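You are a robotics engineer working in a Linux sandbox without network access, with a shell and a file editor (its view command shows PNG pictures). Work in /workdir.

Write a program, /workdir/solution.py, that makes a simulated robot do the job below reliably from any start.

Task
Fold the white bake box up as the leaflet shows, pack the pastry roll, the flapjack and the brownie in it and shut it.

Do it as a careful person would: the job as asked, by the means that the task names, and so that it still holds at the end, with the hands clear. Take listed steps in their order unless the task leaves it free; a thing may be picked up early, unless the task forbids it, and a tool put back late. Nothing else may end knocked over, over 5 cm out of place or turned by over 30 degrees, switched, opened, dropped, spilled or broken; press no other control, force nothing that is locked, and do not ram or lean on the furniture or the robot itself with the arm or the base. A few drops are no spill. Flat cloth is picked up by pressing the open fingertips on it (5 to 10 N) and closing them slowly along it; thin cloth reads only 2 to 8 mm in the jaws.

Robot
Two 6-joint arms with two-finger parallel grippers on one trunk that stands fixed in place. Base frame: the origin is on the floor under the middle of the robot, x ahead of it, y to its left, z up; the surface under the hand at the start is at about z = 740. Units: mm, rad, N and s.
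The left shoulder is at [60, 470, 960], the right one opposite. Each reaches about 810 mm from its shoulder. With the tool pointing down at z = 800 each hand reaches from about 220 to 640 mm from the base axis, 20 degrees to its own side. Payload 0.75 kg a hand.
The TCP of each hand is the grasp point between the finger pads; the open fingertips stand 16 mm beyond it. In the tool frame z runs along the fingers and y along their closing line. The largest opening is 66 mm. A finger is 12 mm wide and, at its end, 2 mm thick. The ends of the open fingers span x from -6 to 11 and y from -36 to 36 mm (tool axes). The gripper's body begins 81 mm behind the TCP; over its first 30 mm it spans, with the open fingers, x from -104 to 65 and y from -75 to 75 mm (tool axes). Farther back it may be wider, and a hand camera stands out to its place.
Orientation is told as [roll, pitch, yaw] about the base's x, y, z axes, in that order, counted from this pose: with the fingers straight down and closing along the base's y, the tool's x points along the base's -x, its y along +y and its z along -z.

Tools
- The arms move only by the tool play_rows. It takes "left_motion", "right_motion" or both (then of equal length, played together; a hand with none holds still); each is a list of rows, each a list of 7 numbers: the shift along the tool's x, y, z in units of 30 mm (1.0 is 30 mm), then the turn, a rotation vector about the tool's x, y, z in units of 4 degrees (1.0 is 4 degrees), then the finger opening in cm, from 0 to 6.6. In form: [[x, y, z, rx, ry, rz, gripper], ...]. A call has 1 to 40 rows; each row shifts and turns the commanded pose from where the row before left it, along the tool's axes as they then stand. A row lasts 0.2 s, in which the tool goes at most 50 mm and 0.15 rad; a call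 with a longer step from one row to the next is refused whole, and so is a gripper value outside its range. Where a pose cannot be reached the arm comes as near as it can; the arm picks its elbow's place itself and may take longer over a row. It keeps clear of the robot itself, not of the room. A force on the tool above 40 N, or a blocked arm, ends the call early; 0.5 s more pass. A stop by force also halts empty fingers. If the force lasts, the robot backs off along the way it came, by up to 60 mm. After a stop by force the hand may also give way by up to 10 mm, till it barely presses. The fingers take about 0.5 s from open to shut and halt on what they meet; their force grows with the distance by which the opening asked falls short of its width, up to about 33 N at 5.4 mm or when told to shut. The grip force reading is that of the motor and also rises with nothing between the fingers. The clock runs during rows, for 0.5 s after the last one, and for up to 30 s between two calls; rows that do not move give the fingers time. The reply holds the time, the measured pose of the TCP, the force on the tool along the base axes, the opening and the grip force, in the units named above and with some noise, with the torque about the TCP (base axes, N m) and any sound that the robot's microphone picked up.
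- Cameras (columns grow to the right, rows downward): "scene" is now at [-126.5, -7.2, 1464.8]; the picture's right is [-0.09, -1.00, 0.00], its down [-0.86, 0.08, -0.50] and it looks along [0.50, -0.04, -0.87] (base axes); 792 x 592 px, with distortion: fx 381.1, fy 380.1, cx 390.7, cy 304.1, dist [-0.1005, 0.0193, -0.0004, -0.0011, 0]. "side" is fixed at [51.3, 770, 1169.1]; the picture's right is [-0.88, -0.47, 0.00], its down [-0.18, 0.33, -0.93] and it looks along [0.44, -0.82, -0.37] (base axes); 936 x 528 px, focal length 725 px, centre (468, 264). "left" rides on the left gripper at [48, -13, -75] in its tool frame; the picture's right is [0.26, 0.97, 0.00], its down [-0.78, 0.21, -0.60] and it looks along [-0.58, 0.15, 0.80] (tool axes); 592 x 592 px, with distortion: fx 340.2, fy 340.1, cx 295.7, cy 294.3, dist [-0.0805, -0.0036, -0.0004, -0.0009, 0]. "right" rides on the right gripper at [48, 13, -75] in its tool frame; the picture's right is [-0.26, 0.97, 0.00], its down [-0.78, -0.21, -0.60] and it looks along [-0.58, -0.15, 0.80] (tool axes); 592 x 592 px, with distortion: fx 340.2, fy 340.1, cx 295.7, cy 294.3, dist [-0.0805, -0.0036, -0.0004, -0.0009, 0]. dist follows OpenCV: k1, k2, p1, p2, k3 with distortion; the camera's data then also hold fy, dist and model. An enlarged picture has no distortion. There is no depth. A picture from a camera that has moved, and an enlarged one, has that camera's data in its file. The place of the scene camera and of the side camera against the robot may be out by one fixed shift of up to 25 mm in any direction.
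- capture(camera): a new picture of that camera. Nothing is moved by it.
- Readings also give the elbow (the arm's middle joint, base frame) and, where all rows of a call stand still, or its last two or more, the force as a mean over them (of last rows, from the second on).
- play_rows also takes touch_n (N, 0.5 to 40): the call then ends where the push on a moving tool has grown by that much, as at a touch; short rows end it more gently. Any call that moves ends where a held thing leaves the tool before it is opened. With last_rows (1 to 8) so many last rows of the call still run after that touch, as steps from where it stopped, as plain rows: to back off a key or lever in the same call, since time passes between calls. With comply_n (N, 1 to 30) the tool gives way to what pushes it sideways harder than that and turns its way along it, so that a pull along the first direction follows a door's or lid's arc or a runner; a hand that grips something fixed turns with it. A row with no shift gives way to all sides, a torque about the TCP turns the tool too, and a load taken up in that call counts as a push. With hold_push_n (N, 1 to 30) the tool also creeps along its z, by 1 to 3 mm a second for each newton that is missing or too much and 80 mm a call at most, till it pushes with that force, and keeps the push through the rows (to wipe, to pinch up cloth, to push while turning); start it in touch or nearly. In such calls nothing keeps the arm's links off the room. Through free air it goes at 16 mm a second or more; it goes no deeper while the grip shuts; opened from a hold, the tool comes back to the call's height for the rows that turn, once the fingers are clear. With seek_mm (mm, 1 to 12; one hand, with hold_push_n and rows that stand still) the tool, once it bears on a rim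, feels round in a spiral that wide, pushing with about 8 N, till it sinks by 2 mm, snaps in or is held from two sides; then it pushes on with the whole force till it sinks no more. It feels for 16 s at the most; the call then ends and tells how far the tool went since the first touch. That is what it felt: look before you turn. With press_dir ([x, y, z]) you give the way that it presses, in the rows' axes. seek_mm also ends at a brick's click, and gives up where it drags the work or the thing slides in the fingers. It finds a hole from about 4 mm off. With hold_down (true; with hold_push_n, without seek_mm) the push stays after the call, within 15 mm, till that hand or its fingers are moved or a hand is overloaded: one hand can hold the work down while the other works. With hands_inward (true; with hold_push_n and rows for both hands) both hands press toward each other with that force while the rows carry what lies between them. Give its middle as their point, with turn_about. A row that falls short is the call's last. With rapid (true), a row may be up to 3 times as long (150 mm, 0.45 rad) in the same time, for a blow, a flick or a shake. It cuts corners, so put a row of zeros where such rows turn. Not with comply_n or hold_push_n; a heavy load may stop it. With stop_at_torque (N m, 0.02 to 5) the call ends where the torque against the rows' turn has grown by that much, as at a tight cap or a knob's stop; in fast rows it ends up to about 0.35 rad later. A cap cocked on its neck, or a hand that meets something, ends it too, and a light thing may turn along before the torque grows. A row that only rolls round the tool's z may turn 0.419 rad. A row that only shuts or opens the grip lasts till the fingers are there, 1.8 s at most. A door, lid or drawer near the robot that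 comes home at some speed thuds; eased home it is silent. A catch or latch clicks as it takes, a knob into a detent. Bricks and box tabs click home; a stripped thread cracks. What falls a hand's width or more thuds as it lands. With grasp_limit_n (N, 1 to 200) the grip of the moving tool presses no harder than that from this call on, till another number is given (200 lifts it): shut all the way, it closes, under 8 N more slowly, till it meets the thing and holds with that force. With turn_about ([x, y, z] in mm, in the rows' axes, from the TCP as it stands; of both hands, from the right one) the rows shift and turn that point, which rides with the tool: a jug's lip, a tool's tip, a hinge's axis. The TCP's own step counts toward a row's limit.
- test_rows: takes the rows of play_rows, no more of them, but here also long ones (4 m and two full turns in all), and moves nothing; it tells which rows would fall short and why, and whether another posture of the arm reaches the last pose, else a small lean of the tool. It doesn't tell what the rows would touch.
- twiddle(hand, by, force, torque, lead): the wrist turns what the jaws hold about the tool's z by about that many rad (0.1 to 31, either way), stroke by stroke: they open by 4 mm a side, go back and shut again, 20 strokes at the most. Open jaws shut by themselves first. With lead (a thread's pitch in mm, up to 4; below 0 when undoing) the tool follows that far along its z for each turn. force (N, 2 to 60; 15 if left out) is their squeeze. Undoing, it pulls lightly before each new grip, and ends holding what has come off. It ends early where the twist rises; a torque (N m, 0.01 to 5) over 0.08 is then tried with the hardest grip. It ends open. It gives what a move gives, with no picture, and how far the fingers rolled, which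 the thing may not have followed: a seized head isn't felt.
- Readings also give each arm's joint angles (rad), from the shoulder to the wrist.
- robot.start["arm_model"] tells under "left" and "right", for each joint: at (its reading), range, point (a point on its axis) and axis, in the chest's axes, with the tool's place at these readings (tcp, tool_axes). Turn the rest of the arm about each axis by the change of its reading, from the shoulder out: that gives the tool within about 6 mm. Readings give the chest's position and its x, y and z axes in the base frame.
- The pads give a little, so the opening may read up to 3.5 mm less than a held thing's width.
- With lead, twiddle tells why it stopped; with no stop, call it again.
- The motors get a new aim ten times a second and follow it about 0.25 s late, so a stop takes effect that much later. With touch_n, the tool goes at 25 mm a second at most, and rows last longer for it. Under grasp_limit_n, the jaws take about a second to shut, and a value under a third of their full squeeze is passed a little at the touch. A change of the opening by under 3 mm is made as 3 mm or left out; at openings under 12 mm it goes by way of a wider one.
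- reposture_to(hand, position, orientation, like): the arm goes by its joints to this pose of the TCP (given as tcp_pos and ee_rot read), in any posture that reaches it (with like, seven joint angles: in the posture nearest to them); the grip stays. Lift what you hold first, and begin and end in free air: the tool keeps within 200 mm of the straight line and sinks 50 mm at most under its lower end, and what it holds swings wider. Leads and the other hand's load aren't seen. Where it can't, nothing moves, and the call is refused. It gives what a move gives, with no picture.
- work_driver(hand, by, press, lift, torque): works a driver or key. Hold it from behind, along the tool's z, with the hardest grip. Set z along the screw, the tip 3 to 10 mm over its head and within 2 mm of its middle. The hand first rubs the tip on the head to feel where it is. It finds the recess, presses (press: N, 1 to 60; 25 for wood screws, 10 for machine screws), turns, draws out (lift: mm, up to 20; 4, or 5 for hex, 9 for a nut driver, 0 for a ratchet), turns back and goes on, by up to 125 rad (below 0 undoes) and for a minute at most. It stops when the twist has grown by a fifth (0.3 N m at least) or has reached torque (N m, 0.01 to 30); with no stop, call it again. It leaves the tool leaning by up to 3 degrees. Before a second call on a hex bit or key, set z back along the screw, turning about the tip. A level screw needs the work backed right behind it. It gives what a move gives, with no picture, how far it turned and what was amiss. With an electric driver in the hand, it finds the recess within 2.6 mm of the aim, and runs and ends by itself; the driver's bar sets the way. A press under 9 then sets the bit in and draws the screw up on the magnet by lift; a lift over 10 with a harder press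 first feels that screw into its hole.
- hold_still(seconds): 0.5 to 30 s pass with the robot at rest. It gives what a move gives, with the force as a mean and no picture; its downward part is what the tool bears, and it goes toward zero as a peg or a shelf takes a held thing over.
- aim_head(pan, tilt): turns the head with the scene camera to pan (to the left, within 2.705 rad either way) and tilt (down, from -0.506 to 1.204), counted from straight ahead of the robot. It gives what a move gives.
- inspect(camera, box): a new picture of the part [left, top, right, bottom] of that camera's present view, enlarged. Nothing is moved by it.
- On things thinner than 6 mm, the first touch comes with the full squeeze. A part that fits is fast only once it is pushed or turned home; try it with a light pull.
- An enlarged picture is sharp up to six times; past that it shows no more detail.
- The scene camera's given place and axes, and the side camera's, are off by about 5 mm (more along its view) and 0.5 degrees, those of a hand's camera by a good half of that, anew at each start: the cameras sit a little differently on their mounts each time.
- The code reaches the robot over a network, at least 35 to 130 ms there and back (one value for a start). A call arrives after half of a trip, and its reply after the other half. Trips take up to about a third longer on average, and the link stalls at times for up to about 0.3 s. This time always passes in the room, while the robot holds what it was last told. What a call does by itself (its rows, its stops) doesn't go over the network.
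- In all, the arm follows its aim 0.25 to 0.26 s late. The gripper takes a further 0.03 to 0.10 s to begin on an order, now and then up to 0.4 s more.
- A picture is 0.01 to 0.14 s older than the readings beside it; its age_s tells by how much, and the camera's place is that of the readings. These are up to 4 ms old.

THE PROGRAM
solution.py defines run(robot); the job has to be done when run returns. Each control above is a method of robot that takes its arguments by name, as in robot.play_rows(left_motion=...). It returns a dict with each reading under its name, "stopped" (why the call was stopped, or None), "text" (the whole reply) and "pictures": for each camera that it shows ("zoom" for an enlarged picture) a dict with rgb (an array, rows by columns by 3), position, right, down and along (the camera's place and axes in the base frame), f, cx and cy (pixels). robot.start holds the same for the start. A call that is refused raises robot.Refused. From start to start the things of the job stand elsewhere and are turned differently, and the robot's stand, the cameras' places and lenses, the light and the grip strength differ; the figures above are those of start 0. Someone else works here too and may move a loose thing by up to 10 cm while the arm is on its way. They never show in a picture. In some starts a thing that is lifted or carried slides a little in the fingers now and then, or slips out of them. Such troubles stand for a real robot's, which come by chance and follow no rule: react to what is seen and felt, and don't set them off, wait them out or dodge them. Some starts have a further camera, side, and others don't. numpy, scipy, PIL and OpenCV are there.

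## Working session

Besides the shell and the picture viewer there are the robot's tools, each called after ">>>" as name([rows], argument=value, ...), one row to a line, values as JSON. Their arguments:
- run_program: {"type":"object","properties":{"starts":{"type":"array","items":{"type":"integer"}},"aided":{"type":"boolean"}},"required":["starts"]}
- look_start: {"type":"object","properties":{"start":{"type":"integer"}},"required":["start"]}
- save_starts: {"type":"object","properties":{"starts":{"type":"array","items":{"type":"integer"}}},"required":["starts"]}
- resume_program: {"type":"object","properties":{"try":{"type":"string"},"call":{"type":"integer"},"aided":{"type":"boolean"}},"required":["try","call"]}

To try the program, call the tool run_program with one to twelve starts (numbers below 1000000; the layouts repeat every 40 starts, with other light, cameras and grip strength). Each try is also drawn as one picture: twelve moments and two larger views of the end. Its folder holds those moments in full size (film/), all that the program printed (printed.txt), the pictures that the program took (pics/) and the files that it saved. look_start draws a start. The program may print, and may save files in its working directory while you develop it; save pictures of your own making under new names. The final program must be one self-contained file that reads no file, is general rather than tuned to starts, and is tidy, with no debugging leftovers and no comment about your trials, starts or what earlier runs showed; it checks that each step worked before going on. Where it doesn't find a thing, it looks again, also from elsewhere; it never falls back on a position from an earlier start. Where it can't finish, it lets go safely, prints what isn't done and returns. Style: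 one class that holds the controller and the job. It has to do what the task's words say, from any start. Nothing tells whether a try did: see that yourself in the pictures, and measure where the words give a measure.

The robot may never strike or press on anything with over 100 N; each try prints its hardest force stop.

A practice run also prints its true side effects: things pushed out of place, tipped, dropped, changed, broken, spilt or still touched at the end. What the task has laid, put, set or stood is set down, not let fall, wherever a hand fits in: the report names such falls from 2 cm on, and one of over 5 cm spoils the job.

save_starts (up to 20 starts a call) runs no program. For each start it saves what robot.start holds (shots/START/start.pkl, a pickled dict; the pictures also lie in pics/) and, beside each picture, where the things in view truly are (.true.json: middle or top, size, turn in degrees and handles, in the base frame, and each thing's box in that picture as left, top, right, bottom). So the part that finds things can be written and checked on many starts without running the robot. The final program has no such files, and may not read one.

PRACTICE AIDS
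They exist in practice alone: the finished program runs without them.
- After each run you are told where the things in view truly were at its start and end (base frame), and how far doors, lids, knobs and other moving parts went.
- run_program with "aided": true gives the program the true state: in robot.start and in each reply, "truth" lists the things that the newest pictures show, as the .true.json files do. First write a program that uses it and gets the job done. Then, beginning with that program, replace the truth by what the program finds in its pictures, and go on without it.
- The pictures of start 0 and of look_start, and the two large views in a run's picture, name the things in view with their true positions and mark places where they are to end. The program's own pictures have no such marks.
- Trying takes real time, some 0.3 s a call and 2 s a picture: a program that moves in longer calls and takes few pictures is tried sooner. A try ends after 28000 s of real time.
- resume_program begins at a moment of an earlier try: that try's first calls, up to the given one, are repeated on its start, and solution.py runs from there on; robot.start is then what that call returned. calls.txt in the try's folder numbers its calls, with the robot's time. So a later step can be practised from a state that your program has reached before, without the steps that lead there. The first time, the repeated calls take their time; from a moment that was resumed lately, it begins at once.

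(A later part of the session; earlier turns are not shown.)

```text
truly, parts that move: white bake box back wall turns from 90 (shut) to 0 (open) degrees: -0 at the start, -0.5 to 90.5 on the way, 87.5 at the end; white bake box right back ear turns from 90 (shut) to 0 (open) degrees: 0 at the start, -9.1 to 152.8 on the way, 89.4 at the end; white bake box right side turns from 90 (shut) to 0 (open) degrees: 0 at the start, 0 to 140.5 on the way, 89.4 at the end; white bake box lid turns from 90 (shut) to 0 (open) degrees: 0 at the start, -0.3 to 93.1 on the way, 93.1 at the end; white bake box right lid wing turns from 90 (shut) to 0 (open) degrees: 0 at the start, 0 to 156.2 on the way, 87.9 at the end; white bake box left back ear turns from 90 (shut) to 0 (open) degrees: 0 at the start, -3.6 to 152.5 on the way, 89.4 at the end; white bake box front wall turns from 90 (shut) to 0 (open) degrees: -0 at the start, -1.1 to 94.6 on the way, 89.4 at the end; white bake box left side turns from 90 (shut) to 0 (open) degrees: 0 at the start, 0 to 136.3 on the way, 89.4 at the end
ended at step 19 call 908 time 2132.8

start 58: the program ran to its end; ended at 2106 s after 904 calls; force stops 0; side effects: none; picture: runs/081_start58/film.png
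truly, at the start (base frame, mm): white bake box middle [405.0, -265.0, 741.0], turned 146.0 degrees; pastry roll middle [526.0, 140.0, 758.0], turned -61.0 degrees; white bake box inside top [404.0, -266.0, 743.0], turned 146.0 degrees; flapjack middle [458.0, 109.0, 755.0], turned -70.0 degrees; brownie middle [387.0, 76.0, 756.0], turned -57.0 degrees; white bake box front wall middle [460.0, -182.0, 741.0], turned to -0.0 degrees (shut 90.0, open 0.0); white bake box wall top middle [476.0, -158.0, 741.0], turned to -0.0 degrees (shut 90.0, open 0.0); white bake box right side middle [307.0, -200.0, 741.0], turned to 0.0 degrees (shut 90.0, open 0.0); white bake box back wall middle [349.0, -348.0, 741.0], turned to -0.0 degrees (shut 90.0, open 0.0); white bake box left side middle [502.0, -330.0, 741.0], turned to 0.0 degrees (shut 90.0, open 0.0); white bake box right front ear middle [363.0, -117.0, 741.0], turned to -0.0 degrees (shut 90.0, open 0.0); white bake box inner wall middle [492.0, -134.0, 741.0], turned to -0.0 degrees (shut 90.0, open 0.0); white bake box left front ear middle [557.0, -246.0, 741.0], turned to -0.0 degrees (shut 90.0, open 0.0); white bake box right back ear middle [252.0, -283.0, 741.0], turned to 0.0 degrees (shut 90.0, open 0.0); white bake box left back ear middle [447.0, -412.0, 741.0], turned to 0.0 degrees (shut 90.0, open 0.0); baking sheet middle [458.0, 109.0, 744.0], turned -65.0 degrees
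truly, at the end (base frame, mm): white bake box middle [357.0, -144.0, 741.0], turned -162.0 degrees; pastry roll middle [300.0, -166.0, 757.0], turned -67.0 degrees; white bake box inside top [357.0, -145.0, 743.0], turned -162.0 degrees; flapjack middle [411.0, -130.0, 754.0], turned -73.0 degrees; brownie middle [359.0, -153.0, 755.0], turned -72.0 degrees; orange t-shirt middle [534.0, 404.0, 775.0], its own corners (two of the hem, then the upper outer ends) [[594.0, 428.0, 741.0], [543.0, 381.0, 741.0], [428.0, 415.0, 741.0], [510.0, 443.0, 741.0]], the middle of its top edge [518.0, 425.0, 817.0], 17% lying open; white bake box right back ear middle [318.0, -231.0, 767.0], turned to 89.5 degrees (shut 90.0, open 0.0); white bake box back wall middle [380.0, -215.0, 767.0], turned to 87.5 degrees (shut 90.0, open 0.0); white bake box right lid wing middle [275.0, -174.0, 773.0], turned to 90.0 degrees (shut 90.0, open 0.0); white bake box right side middle [269.0, -172.0, 767.0], turned to 89.3 degrees (shut 90.0, open 0.0)
truly, parts that move: white bake box front wall turns from 90 (shut) to 0 (open) degrees: -0 at the start, -1.2 to 94.6 on the way, 89.4 at the end; white bake box wall top turns from 90 (shut) to 0 (open) degrees: -0 at the start, -0.4 to 89.7 on the way, 86.8 at the end; white bake box right side turns from 90 (shut) to 0 (open) degrees: 0 at the start, 0 to 139.7 on the way, 89.3 at the end; white bake box back wall turns from 90 (shut) to 0 (open) degrees: -0 at the start, -0.6 to 90.5 on the way, 87.5 at the end; white bake box left side turns from 90 (shut) to 0 (open) degrees: 0 at the start, 0 to 140.6 on the way, 89.3 at the end; white bake box right front ear turns from 90 (shut) to 0 (open) degrees: -0 at the start, -7.2 to 143.6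 on the way, 89.6 at the end; white bake box inner wall turns from 90 (shut) to 0 (open) degrees: -0 at the start, -0 to 121.6 on the way, 92.4 at the end; white bake box left front ear turns from 90 (shut) to 0 (open) degrees: -0 at the start, -9 to 142 on the way, 89.6 at the end
ended at step 19 call 904 time 2105.4
```

```bash
cd /workdir; for s in 41 45 50 51 56 49 55; do echo "## $s"; awk '/=== 9 /{p=1} /=== 10 /{p=0} p' runs/081_start$s/log.txt | grep 'pry\|look to' | grep -v 'swing\|rise<\|\* try' | sed 's/   */ /g; s/ box [-0-9,]* err/ e/; s/ [LR][FB]E[-0-9()]*//g; s/ [LR]S[-0-9()]*//g' | cut -c1-130 | awk '/~/{ if ($0 !~ / (to|in|fr)-?[0-9]/ && $0 !~ /land<pry/) next} {print}' | head -9; done
```

```text
## 41
[353] look to r .98/.98/.98: e -0,-1,-0.4
[358] ~land<pry: e -0,-1,-0.4 | r -0,153,2 lag -1,-2,-2 w66 g0
[360] ~pry: e -0,1,-0.4 to6 in5 | r -0,150,7 lag -3,-3,-2 w60 g6
[361] ~pry: e -0,1,-0.4 to15 in14 | r 0,147,14 lag -3,-3,-1 w59 g7
[362] ~pry: e -0,1,-0.4 to27 in20 | r 0,142,20 lag -2,-3,-0 w58 g7
[363] ~pry: e -0,1,-0.4 in23 | r -0,141,21 lag -2,-3,-0 w57 g6
[365] ~pry: e 0,1,-0.4 to14 in12 | r 0,146,13 lag -2,-0,-1 w55 g6
[366] ~pry: e 0,2,-0.5 in10 | r -0,151,14 lag -3,0,-1 w65 g0
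[372] look to r .97/.97/.97: e -0,-2,-0.2 to13(21) in10(0)
## 45
[380] look to r .99/.99/.99: e 7,-2,-0.4
[385] ~land<pry: e 7,-2,-0.4 | r -0,153,2 lag 0,-0,-1 w66 g0
[387] ~pry: e 7,0,-0.7 to6 in5 | r -0,149,7 lag -1,-2,-2 w58 g8
[388] ~pry: e 7,1,-0.6 to14 in14 | r -0,146,14 lag -1,-1,-1 w58 g5
[389] ~pry: e 7,2,-1.3 to16 in29 | r -0,142,20 lag -2,-2,-0 w55 g8
[390] ~pry: e 7,3,-1.4 in32 | r 0,140,20 lag -2,-2,0 w55 g6
[392] ~pry: e 7,2,-1.3 to5 in20 | r 0,145,12 lag -1,0,-1 w55 g6
[393] ~pry: e 7,1,-1.2 in16 | r 0,151,14 lag 0,0,-1 w66 g0
[399] look to r .99/.99/.99: e 7,-3,-0.4 to5(18) in16(0)
## 50
[378] look to r .98/.97/.97: e 5,3,0.4
[383] ~land<pry: e 5,3,0.4 | r 0,153,2 lag 2,2,-1 w66 g0
[385] ~pry: e 7,9,-0.3 to5 in5 | r 0,148,6 lag -2,-4,-2 w57 g9
[386] ~pry: e 7,9,-0.4 to14 in13 | r -0,145,13 lag -2,-3,-1 w56 g6
[387] ~pry: e 7,9,-0.4 in28 | r -0,141,19 lag -2,-2,-0 w52 g6
[388] ~pry: e 7,10,-0.3 in33 | r -0,139,19 lag -2,0,0 w51 g6
[390] ~pry: e 8,11,0.4 to2 in23 | r -0,143,12 lag -2,-1,-0 w52 g9
[391] ~pry: e 8,12,0.4 in18 | r -0,151,14 lag 0,-2,-1 w66 g0
[397] look to r .97/.97/.97: e 6,3,0.6 to2(16) in18(0)
## 51
[367] look to r .98/.98/.98: e -9,-1,-0.3
[372] ~land<pry: e -9,-1,-0.3 | r 0,153,2 lag 2,0,-1 w66 g0
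[374] ~pry: e -7,4,-1.0 to5 in5 | r -0,149,7 lag -1,-4,-2 w59 g8
[375] ~pry: e -7,5,-1.0 to14 in14 | r -0,146,14 lag -2,-4,-1 w58 g6
[376] ~pry: e -7,5,-1.0 to20 in25 | r 0,142,20 lag -2,-4,-1 w55 g5
[377] ~pry: e -7,5,-1.0 in28 | r -0,140,20 lag -1,-3,-0 w54 g6
[379] ~pry: e -7,6,-1.0 to8 in16 | r -0,145,12 lag -2,0,-2 w52 g4
[380] ~pry: e -7,7,-1.1 to6 in14 | r 0,151,14 lag -2,-0,-1 w65 g0
[386] look to r .99/.99/.99: e -8,-0,-0.5 to6(17) in14(0)
## 56
[369] look to r .98/.98/.98: e -1,0,0.3
[373] ~land<pry: e -1,0,0.3 | r -0,153,2 lag 1,1,-2 w66 g0
[375] ~pry: e 1,5,-0.5 to6 in5 | r 0,148,7 lag -2,-4,-2 w58 g7
[376] ~pry: e 1,5,-0.5 to14 in14 | r 0,145,13 lag -2,-3,-2 w57 g9
[377] ~pry: e 1,6,-0.5 to16 in29 | r -0,141,19 lag -2,-4,-1 w55 g6
[378] ~pry: e 1,6,-0.5 in33 | r -0,140,20 lag -2,-3,-1 w54 g5
[380] ~pry: e 1,6,-0.5 to5 in20 | r -0,145,12 lag -3,-0,-2 w52 g5
[381] ~pry: e 1,7,-0.5 in17 | r 0,151,14 lag -3,-0,-1 w66 g0
[387] look to r .97/.97/.97: e -1,0,0.1 to4(17) in17(0)
## 49
[373] look to r .98/.98/.98: e 2,7,0.7
[377] ~land<pry: e 2,7,0.7 | r -0,153,2 lag 1,1,-1 w66 g0
[379] ~pry: e 3,10,0.4 to5 in5 | r 0,148,7 lag -1,-3,-1 w58 g10
[380] ~pry: e 3,11,0.3 to14 in14 | r 0,146,13 lag -1,-3,-1 w57 g6
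[381] ~pry: e 3,11,0.3 to24 in19 | r -0,142,20 lag -1,-2,-0 w55 g5
[382] ~pry: e 3,11,0.3 in22 | r -0,140,20 lag -2,-1,-0 w54 g6
[384] ~pry: e 4,13,0.4 to11 in12 | r 0,145,12 lag -2,-0,-1 w52 g6
[385] ~pry: e 3,14,0.3 to8 in9 | r -0,151,14 lag -2,-1,-1 w66 g0
[391] look to r .98/.98/.98: e 2,7,0.9 to8(16) in9(0)
## 55
[354] look to r .99/.99/.99: e -2,3,0.3
[359] ~land<pry: e -2,3,0.3 | r 0,153,2 lag -2,-0,-1 w66 g0
[361] ~pry: e -1,6,-0.4 to6 in6 | r -0,149,7 lag -3,-2,-1 w58 g7
[362] ~pry: e -1,6,-0.4 to14 in14 | r 0,146,14 lag -3,-2,-1 w58 g7
[363] ~pry: e -1,6,-0.4 to24 in22 | r 0,142,20 lag -3,-2,-0 w56 g6
[364] ~pry: e -1,6,-0.4 in26 | r 0,140,20 lag -2,-2,1 w56 g7
[366] ~pry: e -1,6,-0.4 to11 in14 | r -0,146,12 lag -3,0,-0 w55 g6
[367] ~pry: e -1,5,-0.5 in12 | r 0,151,14 lag -2,1,-0 w66 g0
[373] look to r .99/.98/.98: e -1,3,-0.3 to10(20) in12(0)
```

```bash
cd /workdir; for s in 41 55 49 57 58 45; do echo "#### $s"; awk '/=== 9 /{p=1} /=== 10 /{p=0} p' runs/081_start$s/log.txt | grep '~raise_front\|look to' | sed 's/   */ /g; s/ box [-0-9,]* err [-0-9,.]*//; s/ [LR][FB]E[-0-9()]*//g; s/ [LR]S[-0-9()]*//g' | grep ' \(to\|in\)[0-9]' | cut -c1-70;  ./lk 081_start$s | grep -v 'look\|=\|\* try\|~: \|squeeze' | sed 's/ [LR][FB]E[-0-9()]*//g; s/ [LR]S[-0-9()]*//g; s/ ba-\?[0-9]//; s/ TILT[0-9]//; s/<bear_down//' | grep ' \(to\|in\)[0-9]\|heard\|STOP\|TROUB' | cut -c1-80 | head -16; done
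```

```text
#### 41
[372] look to r .97/.97/.97: to13(21) in10(0)
[388] ~raise_front: fr86 to21 in14 | l -18,51,88 lag 4,2,-0 w46 g0
[390] ~raise_front: fr49 to14 in10 | l -17,131,106 lag 0,-0,-0 w46 g0
[429] ~fo: fr94 to37 in21 | l -37,58,56 lag 3,4,-0 w58 g0
[430] ~fo: fr92 to51 in30 | l -36,61,50 lag 3,0,1 w42 g3
[431] ~fo: fr88 in87 | l -37,64,45 lag 3,5,-8 w29 g4
[433] ~fo: in110 | l -37,59,41 lag -7,10,-25 w32 g2
[434] ~fo: in106 | l -38,58,31 lag -5,7,-17 w35 g0
[435] ~fo: to49 in108 | l -38,61,20 lag -4,1,-7 w28 g1
[436] ~fo: fr90 to58 in121 | l -38,71,12 lag -2,0,-4 w8 g24
[447] ~push: to63 in117 | r 66,72,54 lag -1,-1,2 w0 g16
[448] ~push: to64 | r 66,72,54 lag -0,-1,2 w0 g17
[449] <> heard: click, click
[449] STOP  1 (right hand): the force on the tool passed its limit at 41 N
[451] ~push: to82 in99 | r 63,71,54 lag -0,0,0 w0 g0
[474] ~push: to84 in96 | r -0,70,54 lag 1,-2,-1 w0 g17
[475] ~push: to87 in93 | r -0,70,54 lag 0,-2,-2 w0 g16
#### 55
[373] look to r .99/.98/.98: to10(20) in12(0)
[390] ~raise_front: fr89 to15 in16 | l -18,51,88 lag 4,-0,3 w47 g1
[392] ~raise_front: fr51 to11 in12 | l -17,131,106 lag 1,-2,2 w46 g0
[429] ~fo: fr95 to31 in24 | l -37,58,56 lag 4,3,2 w58 g0
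[430] ~fo: fr92 to47 in30 | l -36,61,50 lag 4,0,2 w43 g3
[431] ~fo: in45 | l -37,64,45 lag 5,-2,6 w30 g5
[433] ~fo: fr89 to91 in68 | l -37,59,41 lag -4,10,-23 w32 g1
[434] ~fo: to89 in62 | l -38,58,31 lag -3,5,-13 w35 g0
[435] ~fo: to92 in65 | l -38,61,20 lag -2,1,-7 w28 g0
[436] ~fo: to78 in90 | l -38,70,12 lag -1,-3,2 w17 g21
[438] ~fo: to70 in108 | l -38,70,12 lag -1,0,1 w10 g21
[439] ~push<fo: to72 | l -38,70,12 lag -1,1,1 w8 g21
[446] ~land: to77 in104 | r 66,72,54 lag 1,0,1 w0 g16
[447] <> heard: click, click
[447] ~push: to81 in100 | r 66,72,54 lag 0,0,1 w0 g17
[469] ~land: to84 in95 | r -0,69,54 lag 2,0,-0 w0 g16
[470] ~push: to90 in90 | r -0,69,54 lag 2,-0,-1 w0 g16
#### 49
[391] look to r .98/.98/.98: to8(16) in9(0)
[408] ~raise_front: fr89 to15 in13 | l -18,51,88 lag 5,0,3 w47 g1
[410] ~raise_front: fr51 to11 in10 | l -17,131,106 lag -0,0,0 w46 g0
[449] ~fo: fr95 to33 in21 | l -37,58,56 lag 5,3,2 w59 g0
[450] ~fo: fr92 to50 in27 | l -36,61,50 lag 4,1,3 w42 g3
[451] ~fo: to56 in37 | l -37,64,45 lag 3,-1,5 w29 g5
[453] ~fo: fr89 to97 in61 | l -37,59,41 lag -7,10,-22 w32 g1
[454] ~fo: in56 | l -38,58,31 lag -5,6,-13 w35 g1
[455] ~fo: in59 | l -38,61,20 lag -4,1,-5 w28 g1
[456] ~fo: to71 in109 | l -38,70,12 lag -3,1,4 w8 g31
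[465] ~land: to79 in101 | r 66,72,54 lag -1,1,0 w0 g26
[466] <> heard: click, click
[485] ~land: to83 in96 | r -0,70,54 lag -0,0,-0 w0 g26
[486] ~push: to90 in89 | r -0,70,54 lag 0,-1,-1 w0 g26
#### 57
[383] look to r .96/.96/.96: to15(18) in5(0)
[397] ~raise_front: fr88 to21 in8 | l -18,51,88 lag 2,1,0 w46 g0
[399] ~raise_front: fr50 to16 in5 | l -17,131,106 lag 0,-0,-0 w46 g0
[439] ~fo: fr95 to43 in14 | l -37,58,56 lag 4,2,1 w59 g0
[440] ~fo: fr92 to52 in28 | l -36,61,50 lag 4,-1,2 w42 g4
[441] ~fo: fr89 to94 in67 | l -37,64,45 lag -1,8,-20 w28 g4
[443] ~fo: in65 | l -37,59,41 lag -6,10,-26 w32 g1
[444] ~fo: in60 | l -38,58,31 lag -4,6,-16 w35 g0
[445] ~fo: in63 | l -38,61,20 lag -4,2,-7 w29 g2
[446] ~fo: to75 in96 | l -38,70,12 lag -4,-2,1 w16 g21
[448] ~fo: to71 in109 | l -38,71,12 lag -3,2,0 w8 g25
[457] ~land: to76 in105 | r 66,72,54 lag 1,1,2 w0 g17
[458] <> heard: click, click
[458] ~push: to80 in100 | r 66,72,54 lag 0,1,1 w0 g17
[479] ~land: to84 in95 | r -0,69,54 lag -0,-0,-1 w0 g19
[480] ~push: to89 in90 | r -0,69,54 lag -0,-1,-2 w0 g20
#### 58
[372] look to r .97/.97/.96: to10(18) in11(0)
[386] ~raise_front: fr89 to15 in14 | l -18,51,88 lag 4,2,1 w46 g1
[388] ~raise_front: fr50 to10 in11 | l -17,131,106 lag 1,-0,-1 w46 g0
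[427] ~fo: fr95 to32 in23 | l -37,58,56 lag 4,2,1 w59 g0
[428] ~fo: fr91 to49 in35 | l -36,61,50 lag 2,0,1 w42 g4
[429] ~fo: fr88 to51 in94 | l -37,64,45 lag -0,4,-12 w28 g4
[431] ~fo: in112 | l -37,59,41 lag -6,10,-26 w32 g1
[432] ~fo: to47 in108 | l -38,58,31 lag -5,6,-16 w35 g1
[433] ~fo: in110 | l -38,61,20 lag -5,1,-9 w29 g2
[434] ~fo: fr90 to58 in122 | l -38,70,12 lag -2,1,-5 w8 g33
[445] ~push: to62 in118 | r 66,72,54 lag 1,1,3 w0 g26
[446] ~push: to66 in114 | r 66,72,54 lag 1,1,2 w0 g26
[447] <> heard: click, click
[447] ~push: to80 in100 | r 66,72,54 lag 0,0,1 w0 g26
[471] ~push: to85 in94 | r -0,70,54 lag -0,-2,-1 w0 g26
[472] ~push: to90 in91 | r -0,70,54 lag -0,-2,-2 w0 g26
#### 45
[399] look to r .99/.99/.99: to5(18) in16(0)
[416] ~raise_front: fr89 to8 in21 | l -18,51,88 lag 4,1,1 w46 g1
[418] ~raise_front: fr51 to5 in17 | l -17,131,106 lag 1,0,0 w46 g0
[456] ~fo: fr99 to19 in31 | l -37,58,56 lag 3,5,2 w59 g0
[457] ~fo: to29 in39 | l -36,61,50 lag 4,1,3 w42 g2
[458] ~fo: fr95 to33 in43 | l -37,64,45 lag 4,-3,12 w29 g6
[458] TROUBLE the finger is caught on top of the wall
[515] ~fo: fr93 to27 in32 | l -37,58,56 lag 3,2,2 w59 g0
[516] ~fo: fr90 to30 in49 | l -36,61,50 lag 4,-1,5 w42 g4
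[517] ~fo: fr92 to22 in67 | l -37,64,45 lag 5,-2,10 w29 g8
[517] TROUBLE the finger is caught on top of the wall
[562] ~fo: fr92 to26 in52 | l -37,56,43 lag 4,2,2 w62 g0
[563] ~fo: fr87 to28 in69 | l -36,61,50 lag 4,3,-2 w41 g2
[564] ~fo: fr91 to23 in89 | l -37,64,45 lag 5,-0,2 w28 g3
[566] ~fo: fr89 to35 in112 | l -37,59,41 lag -1,6,-16 w32 g2
[567] ~fo: in115 | l -38,58,31 lag -2,3,-11 w35 g1
[568] ~fo: in117 | l -38,61,20 lag -2,-0,-3 w29 g3
[569] ~fo: to57 in122 | l -38,70,12 lag -1,1,2 w8 g31
[578] ~push: to61 in119 | r 66,72,54 lag -0,1,2 w0 g25
```

```bash
cd /workdir && ls && wc -l src/*.py && grep -n "name == 'top'" src/p3.py && ./rs 081 | head -120
```

```text
build.sh
dev
geo.py
go.sh
gx.sh
lg
lk
pics
rect.py
rs
runs
shots
solution.py
src
src_080
start0
v
  574 src/p1.py
  481 src/p2.py
  664 src/p3.py
 1719 total
65:        length = 54.8 if name == 'top' else max((np.array(shape) - at) @ way)
111:            return 3 * inward - (10.5 + 2 * sin(roll) + 5 * (name == 'top')) * EZ
117:        limit = min(self.reach(lambda r: pose(r, 40), range(0, 54, 2)) - 2, 40 if name == 'top' else 20 + 6 * angle)
## 081_start41: ended at step 19 call 864 time 2021.0
[449]   STOP stopped in row 1 (right hand): the force on the tool passed its limit at 41 N (the readings are from after the stop); the comma
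0:0 1:0 2:1 3:3 4:0 5:0 6:5 7:2 8:2 9:2 10:2 11:4 12:4 13:3 14:1 15:1 16:1 17:1 18:1
## 081_start45: ended at step 19 call 1113 time 2564.7
[458] TROUBLE the finger is caught on top of the wall
[517] TROUBLE the finger is caught on top of the wall
[581]   STOP stopped in row 1 (right hand): the force on the tool passed its limit at 40 N (the readings are from after the stop); the comma
[606]   STOP stopped in row 1 (right hand): the force on the tool passed its limit at 40 N (the readings are from after the stop); the comma
0:0 1:0 2:2 3:3 4:0 5:0 6:5 7:2 8:2 9:2 10:4 11:6 12:6 13:3 14:1 15:1 16:1 17:1 18:2
## 081_start46: ended at step 19 call 966 time 2226.6
[454] TROUBLE the finger is caught on top of the wall
[514]   STOP stopped in row 1 (right hand): the force on the tool passed its limit at 40 N (the readings are from after the stop); the comma
0:0 1:0 2:2 3:3 4:0 5:0 6:4 7:2 8:2 9:2 10:3 11:4 12:5 13:3 14:1 15:1 16:1 17:1 18:2
## 081_start49: ended at step 19 call 948 time 2173.1
0:0 1:0 2:0 3:4 4:0 5:0 6:5 7:2 8:2 9:2 10:2 11:5 12:5 13:3 14:1 15:1 16:1 17:1 18:2
## 081_start50: ended at step 19 call 891 time 2051.7
[475]   STOP stopped in row 1 (right hand): the force on the tool passed its limit at 40 N (the readings are from after the stop); the comma
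0:0 1:0 2:2 3:3 4:0 5:0 6:5 7:2 8:2 9:2 10:2 11:4 12:4 13:3 14:1 15:1 16:1 17:1 18:1
## 081_start51: ended at step 19 call 908 time 2109.2
[461]   STOP stopped in row 1 (right hand): the force on the tool passed its limit at 40 N (the readings are from after the stop); the comma
[488]   STOP stopped in row 1 (right hand): the force on the tool passed its limit at 40 N (the readings are from after the stop); the comma
0:0 1:0 2:1 3:3 4:0 5:0 6:4 7:2 8:2 9:2 10:2 11:4 12:4 13:3 14:1 15:1 16:2 17:1 18:1
## 081_start52: ended at step 19 call 906 time 2177.2
[443]   STOP stopped in row 1 (right hand): the force on the tool passed its limit at 40 N (the readings are from after the stop); the comma
[457]   STOP stopped in row 1 (right hand): the force on the tool passed its limit at 40 N (the readings are from after the stop); the comma
0:0 1:0 2:1 3:4 4:0 5:0 6:3 7:2 8:2 9:2 10:2 11:4 12:4 13:3 14:1 15:1 16:1 17:2 18:1
## 081_start54: ended at step 19 call 1041 time 2333.5
[488]   STOP stopped in row 1 (right hand): the force on the tool passed its limit at 40 N (the readings are from after the stop); the comma
[983]   STOP stopped in row 11 (left hand): the force on the tool passed its limit at 40 N (the readings are from after the stop); the comma
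[988] TROUBLE stopped in row 11 (left hand): the force on the tool passed its limit at 40 N (the readings are from after the stop); the comm
0:0 1:0 2:1 3:6 4:0 5:0 6:5 7:2 8:2 9:2 10:2 11:6 12:7 13:3 14:1 15:1 16:1 17:1 18:2
## 081_start55: ended at step 19 call 922 time 2110.4
0:0 1:0 2:2 3:3 4:0 5:0 6:4 7:2 8:2 9:2 10:2 11:4 12:6 13:3 14:1 15:1 16:2 17:1 18:1
## 081_start56: ended at step 19 call 883 time 2062.0
[457]   STOP stopped in row 1 (right hand): the force on the tool passed its limit at 40 N (the readings are from after the stop); the comma
0:0 1:0 2:2 3:3 4:0 5:0 6:4 7:2 8:2 9:2 10:2 11:4 12:4 13:3 14:1 15:1 16:1 17:1 18:1
## 081_start57: ended at step 19 call 908 time 2132.8
0:0 1:0 2:1 3:4 4:0 5:0 6:5 7:2 8:2 9:2 10:2 11:4 12:4 13:3 14:1 15:1 16:1 17:1 18:2
## 081_start58: ended at step 19 call 904 time 2105.4
0:0 1:0 2:1 3:3 4:0 5:0 6:5 7:2 8:2 9:2 10:2 11:4 12:5 13:3 14:1 15:1 16:1 17:1 18:2
```

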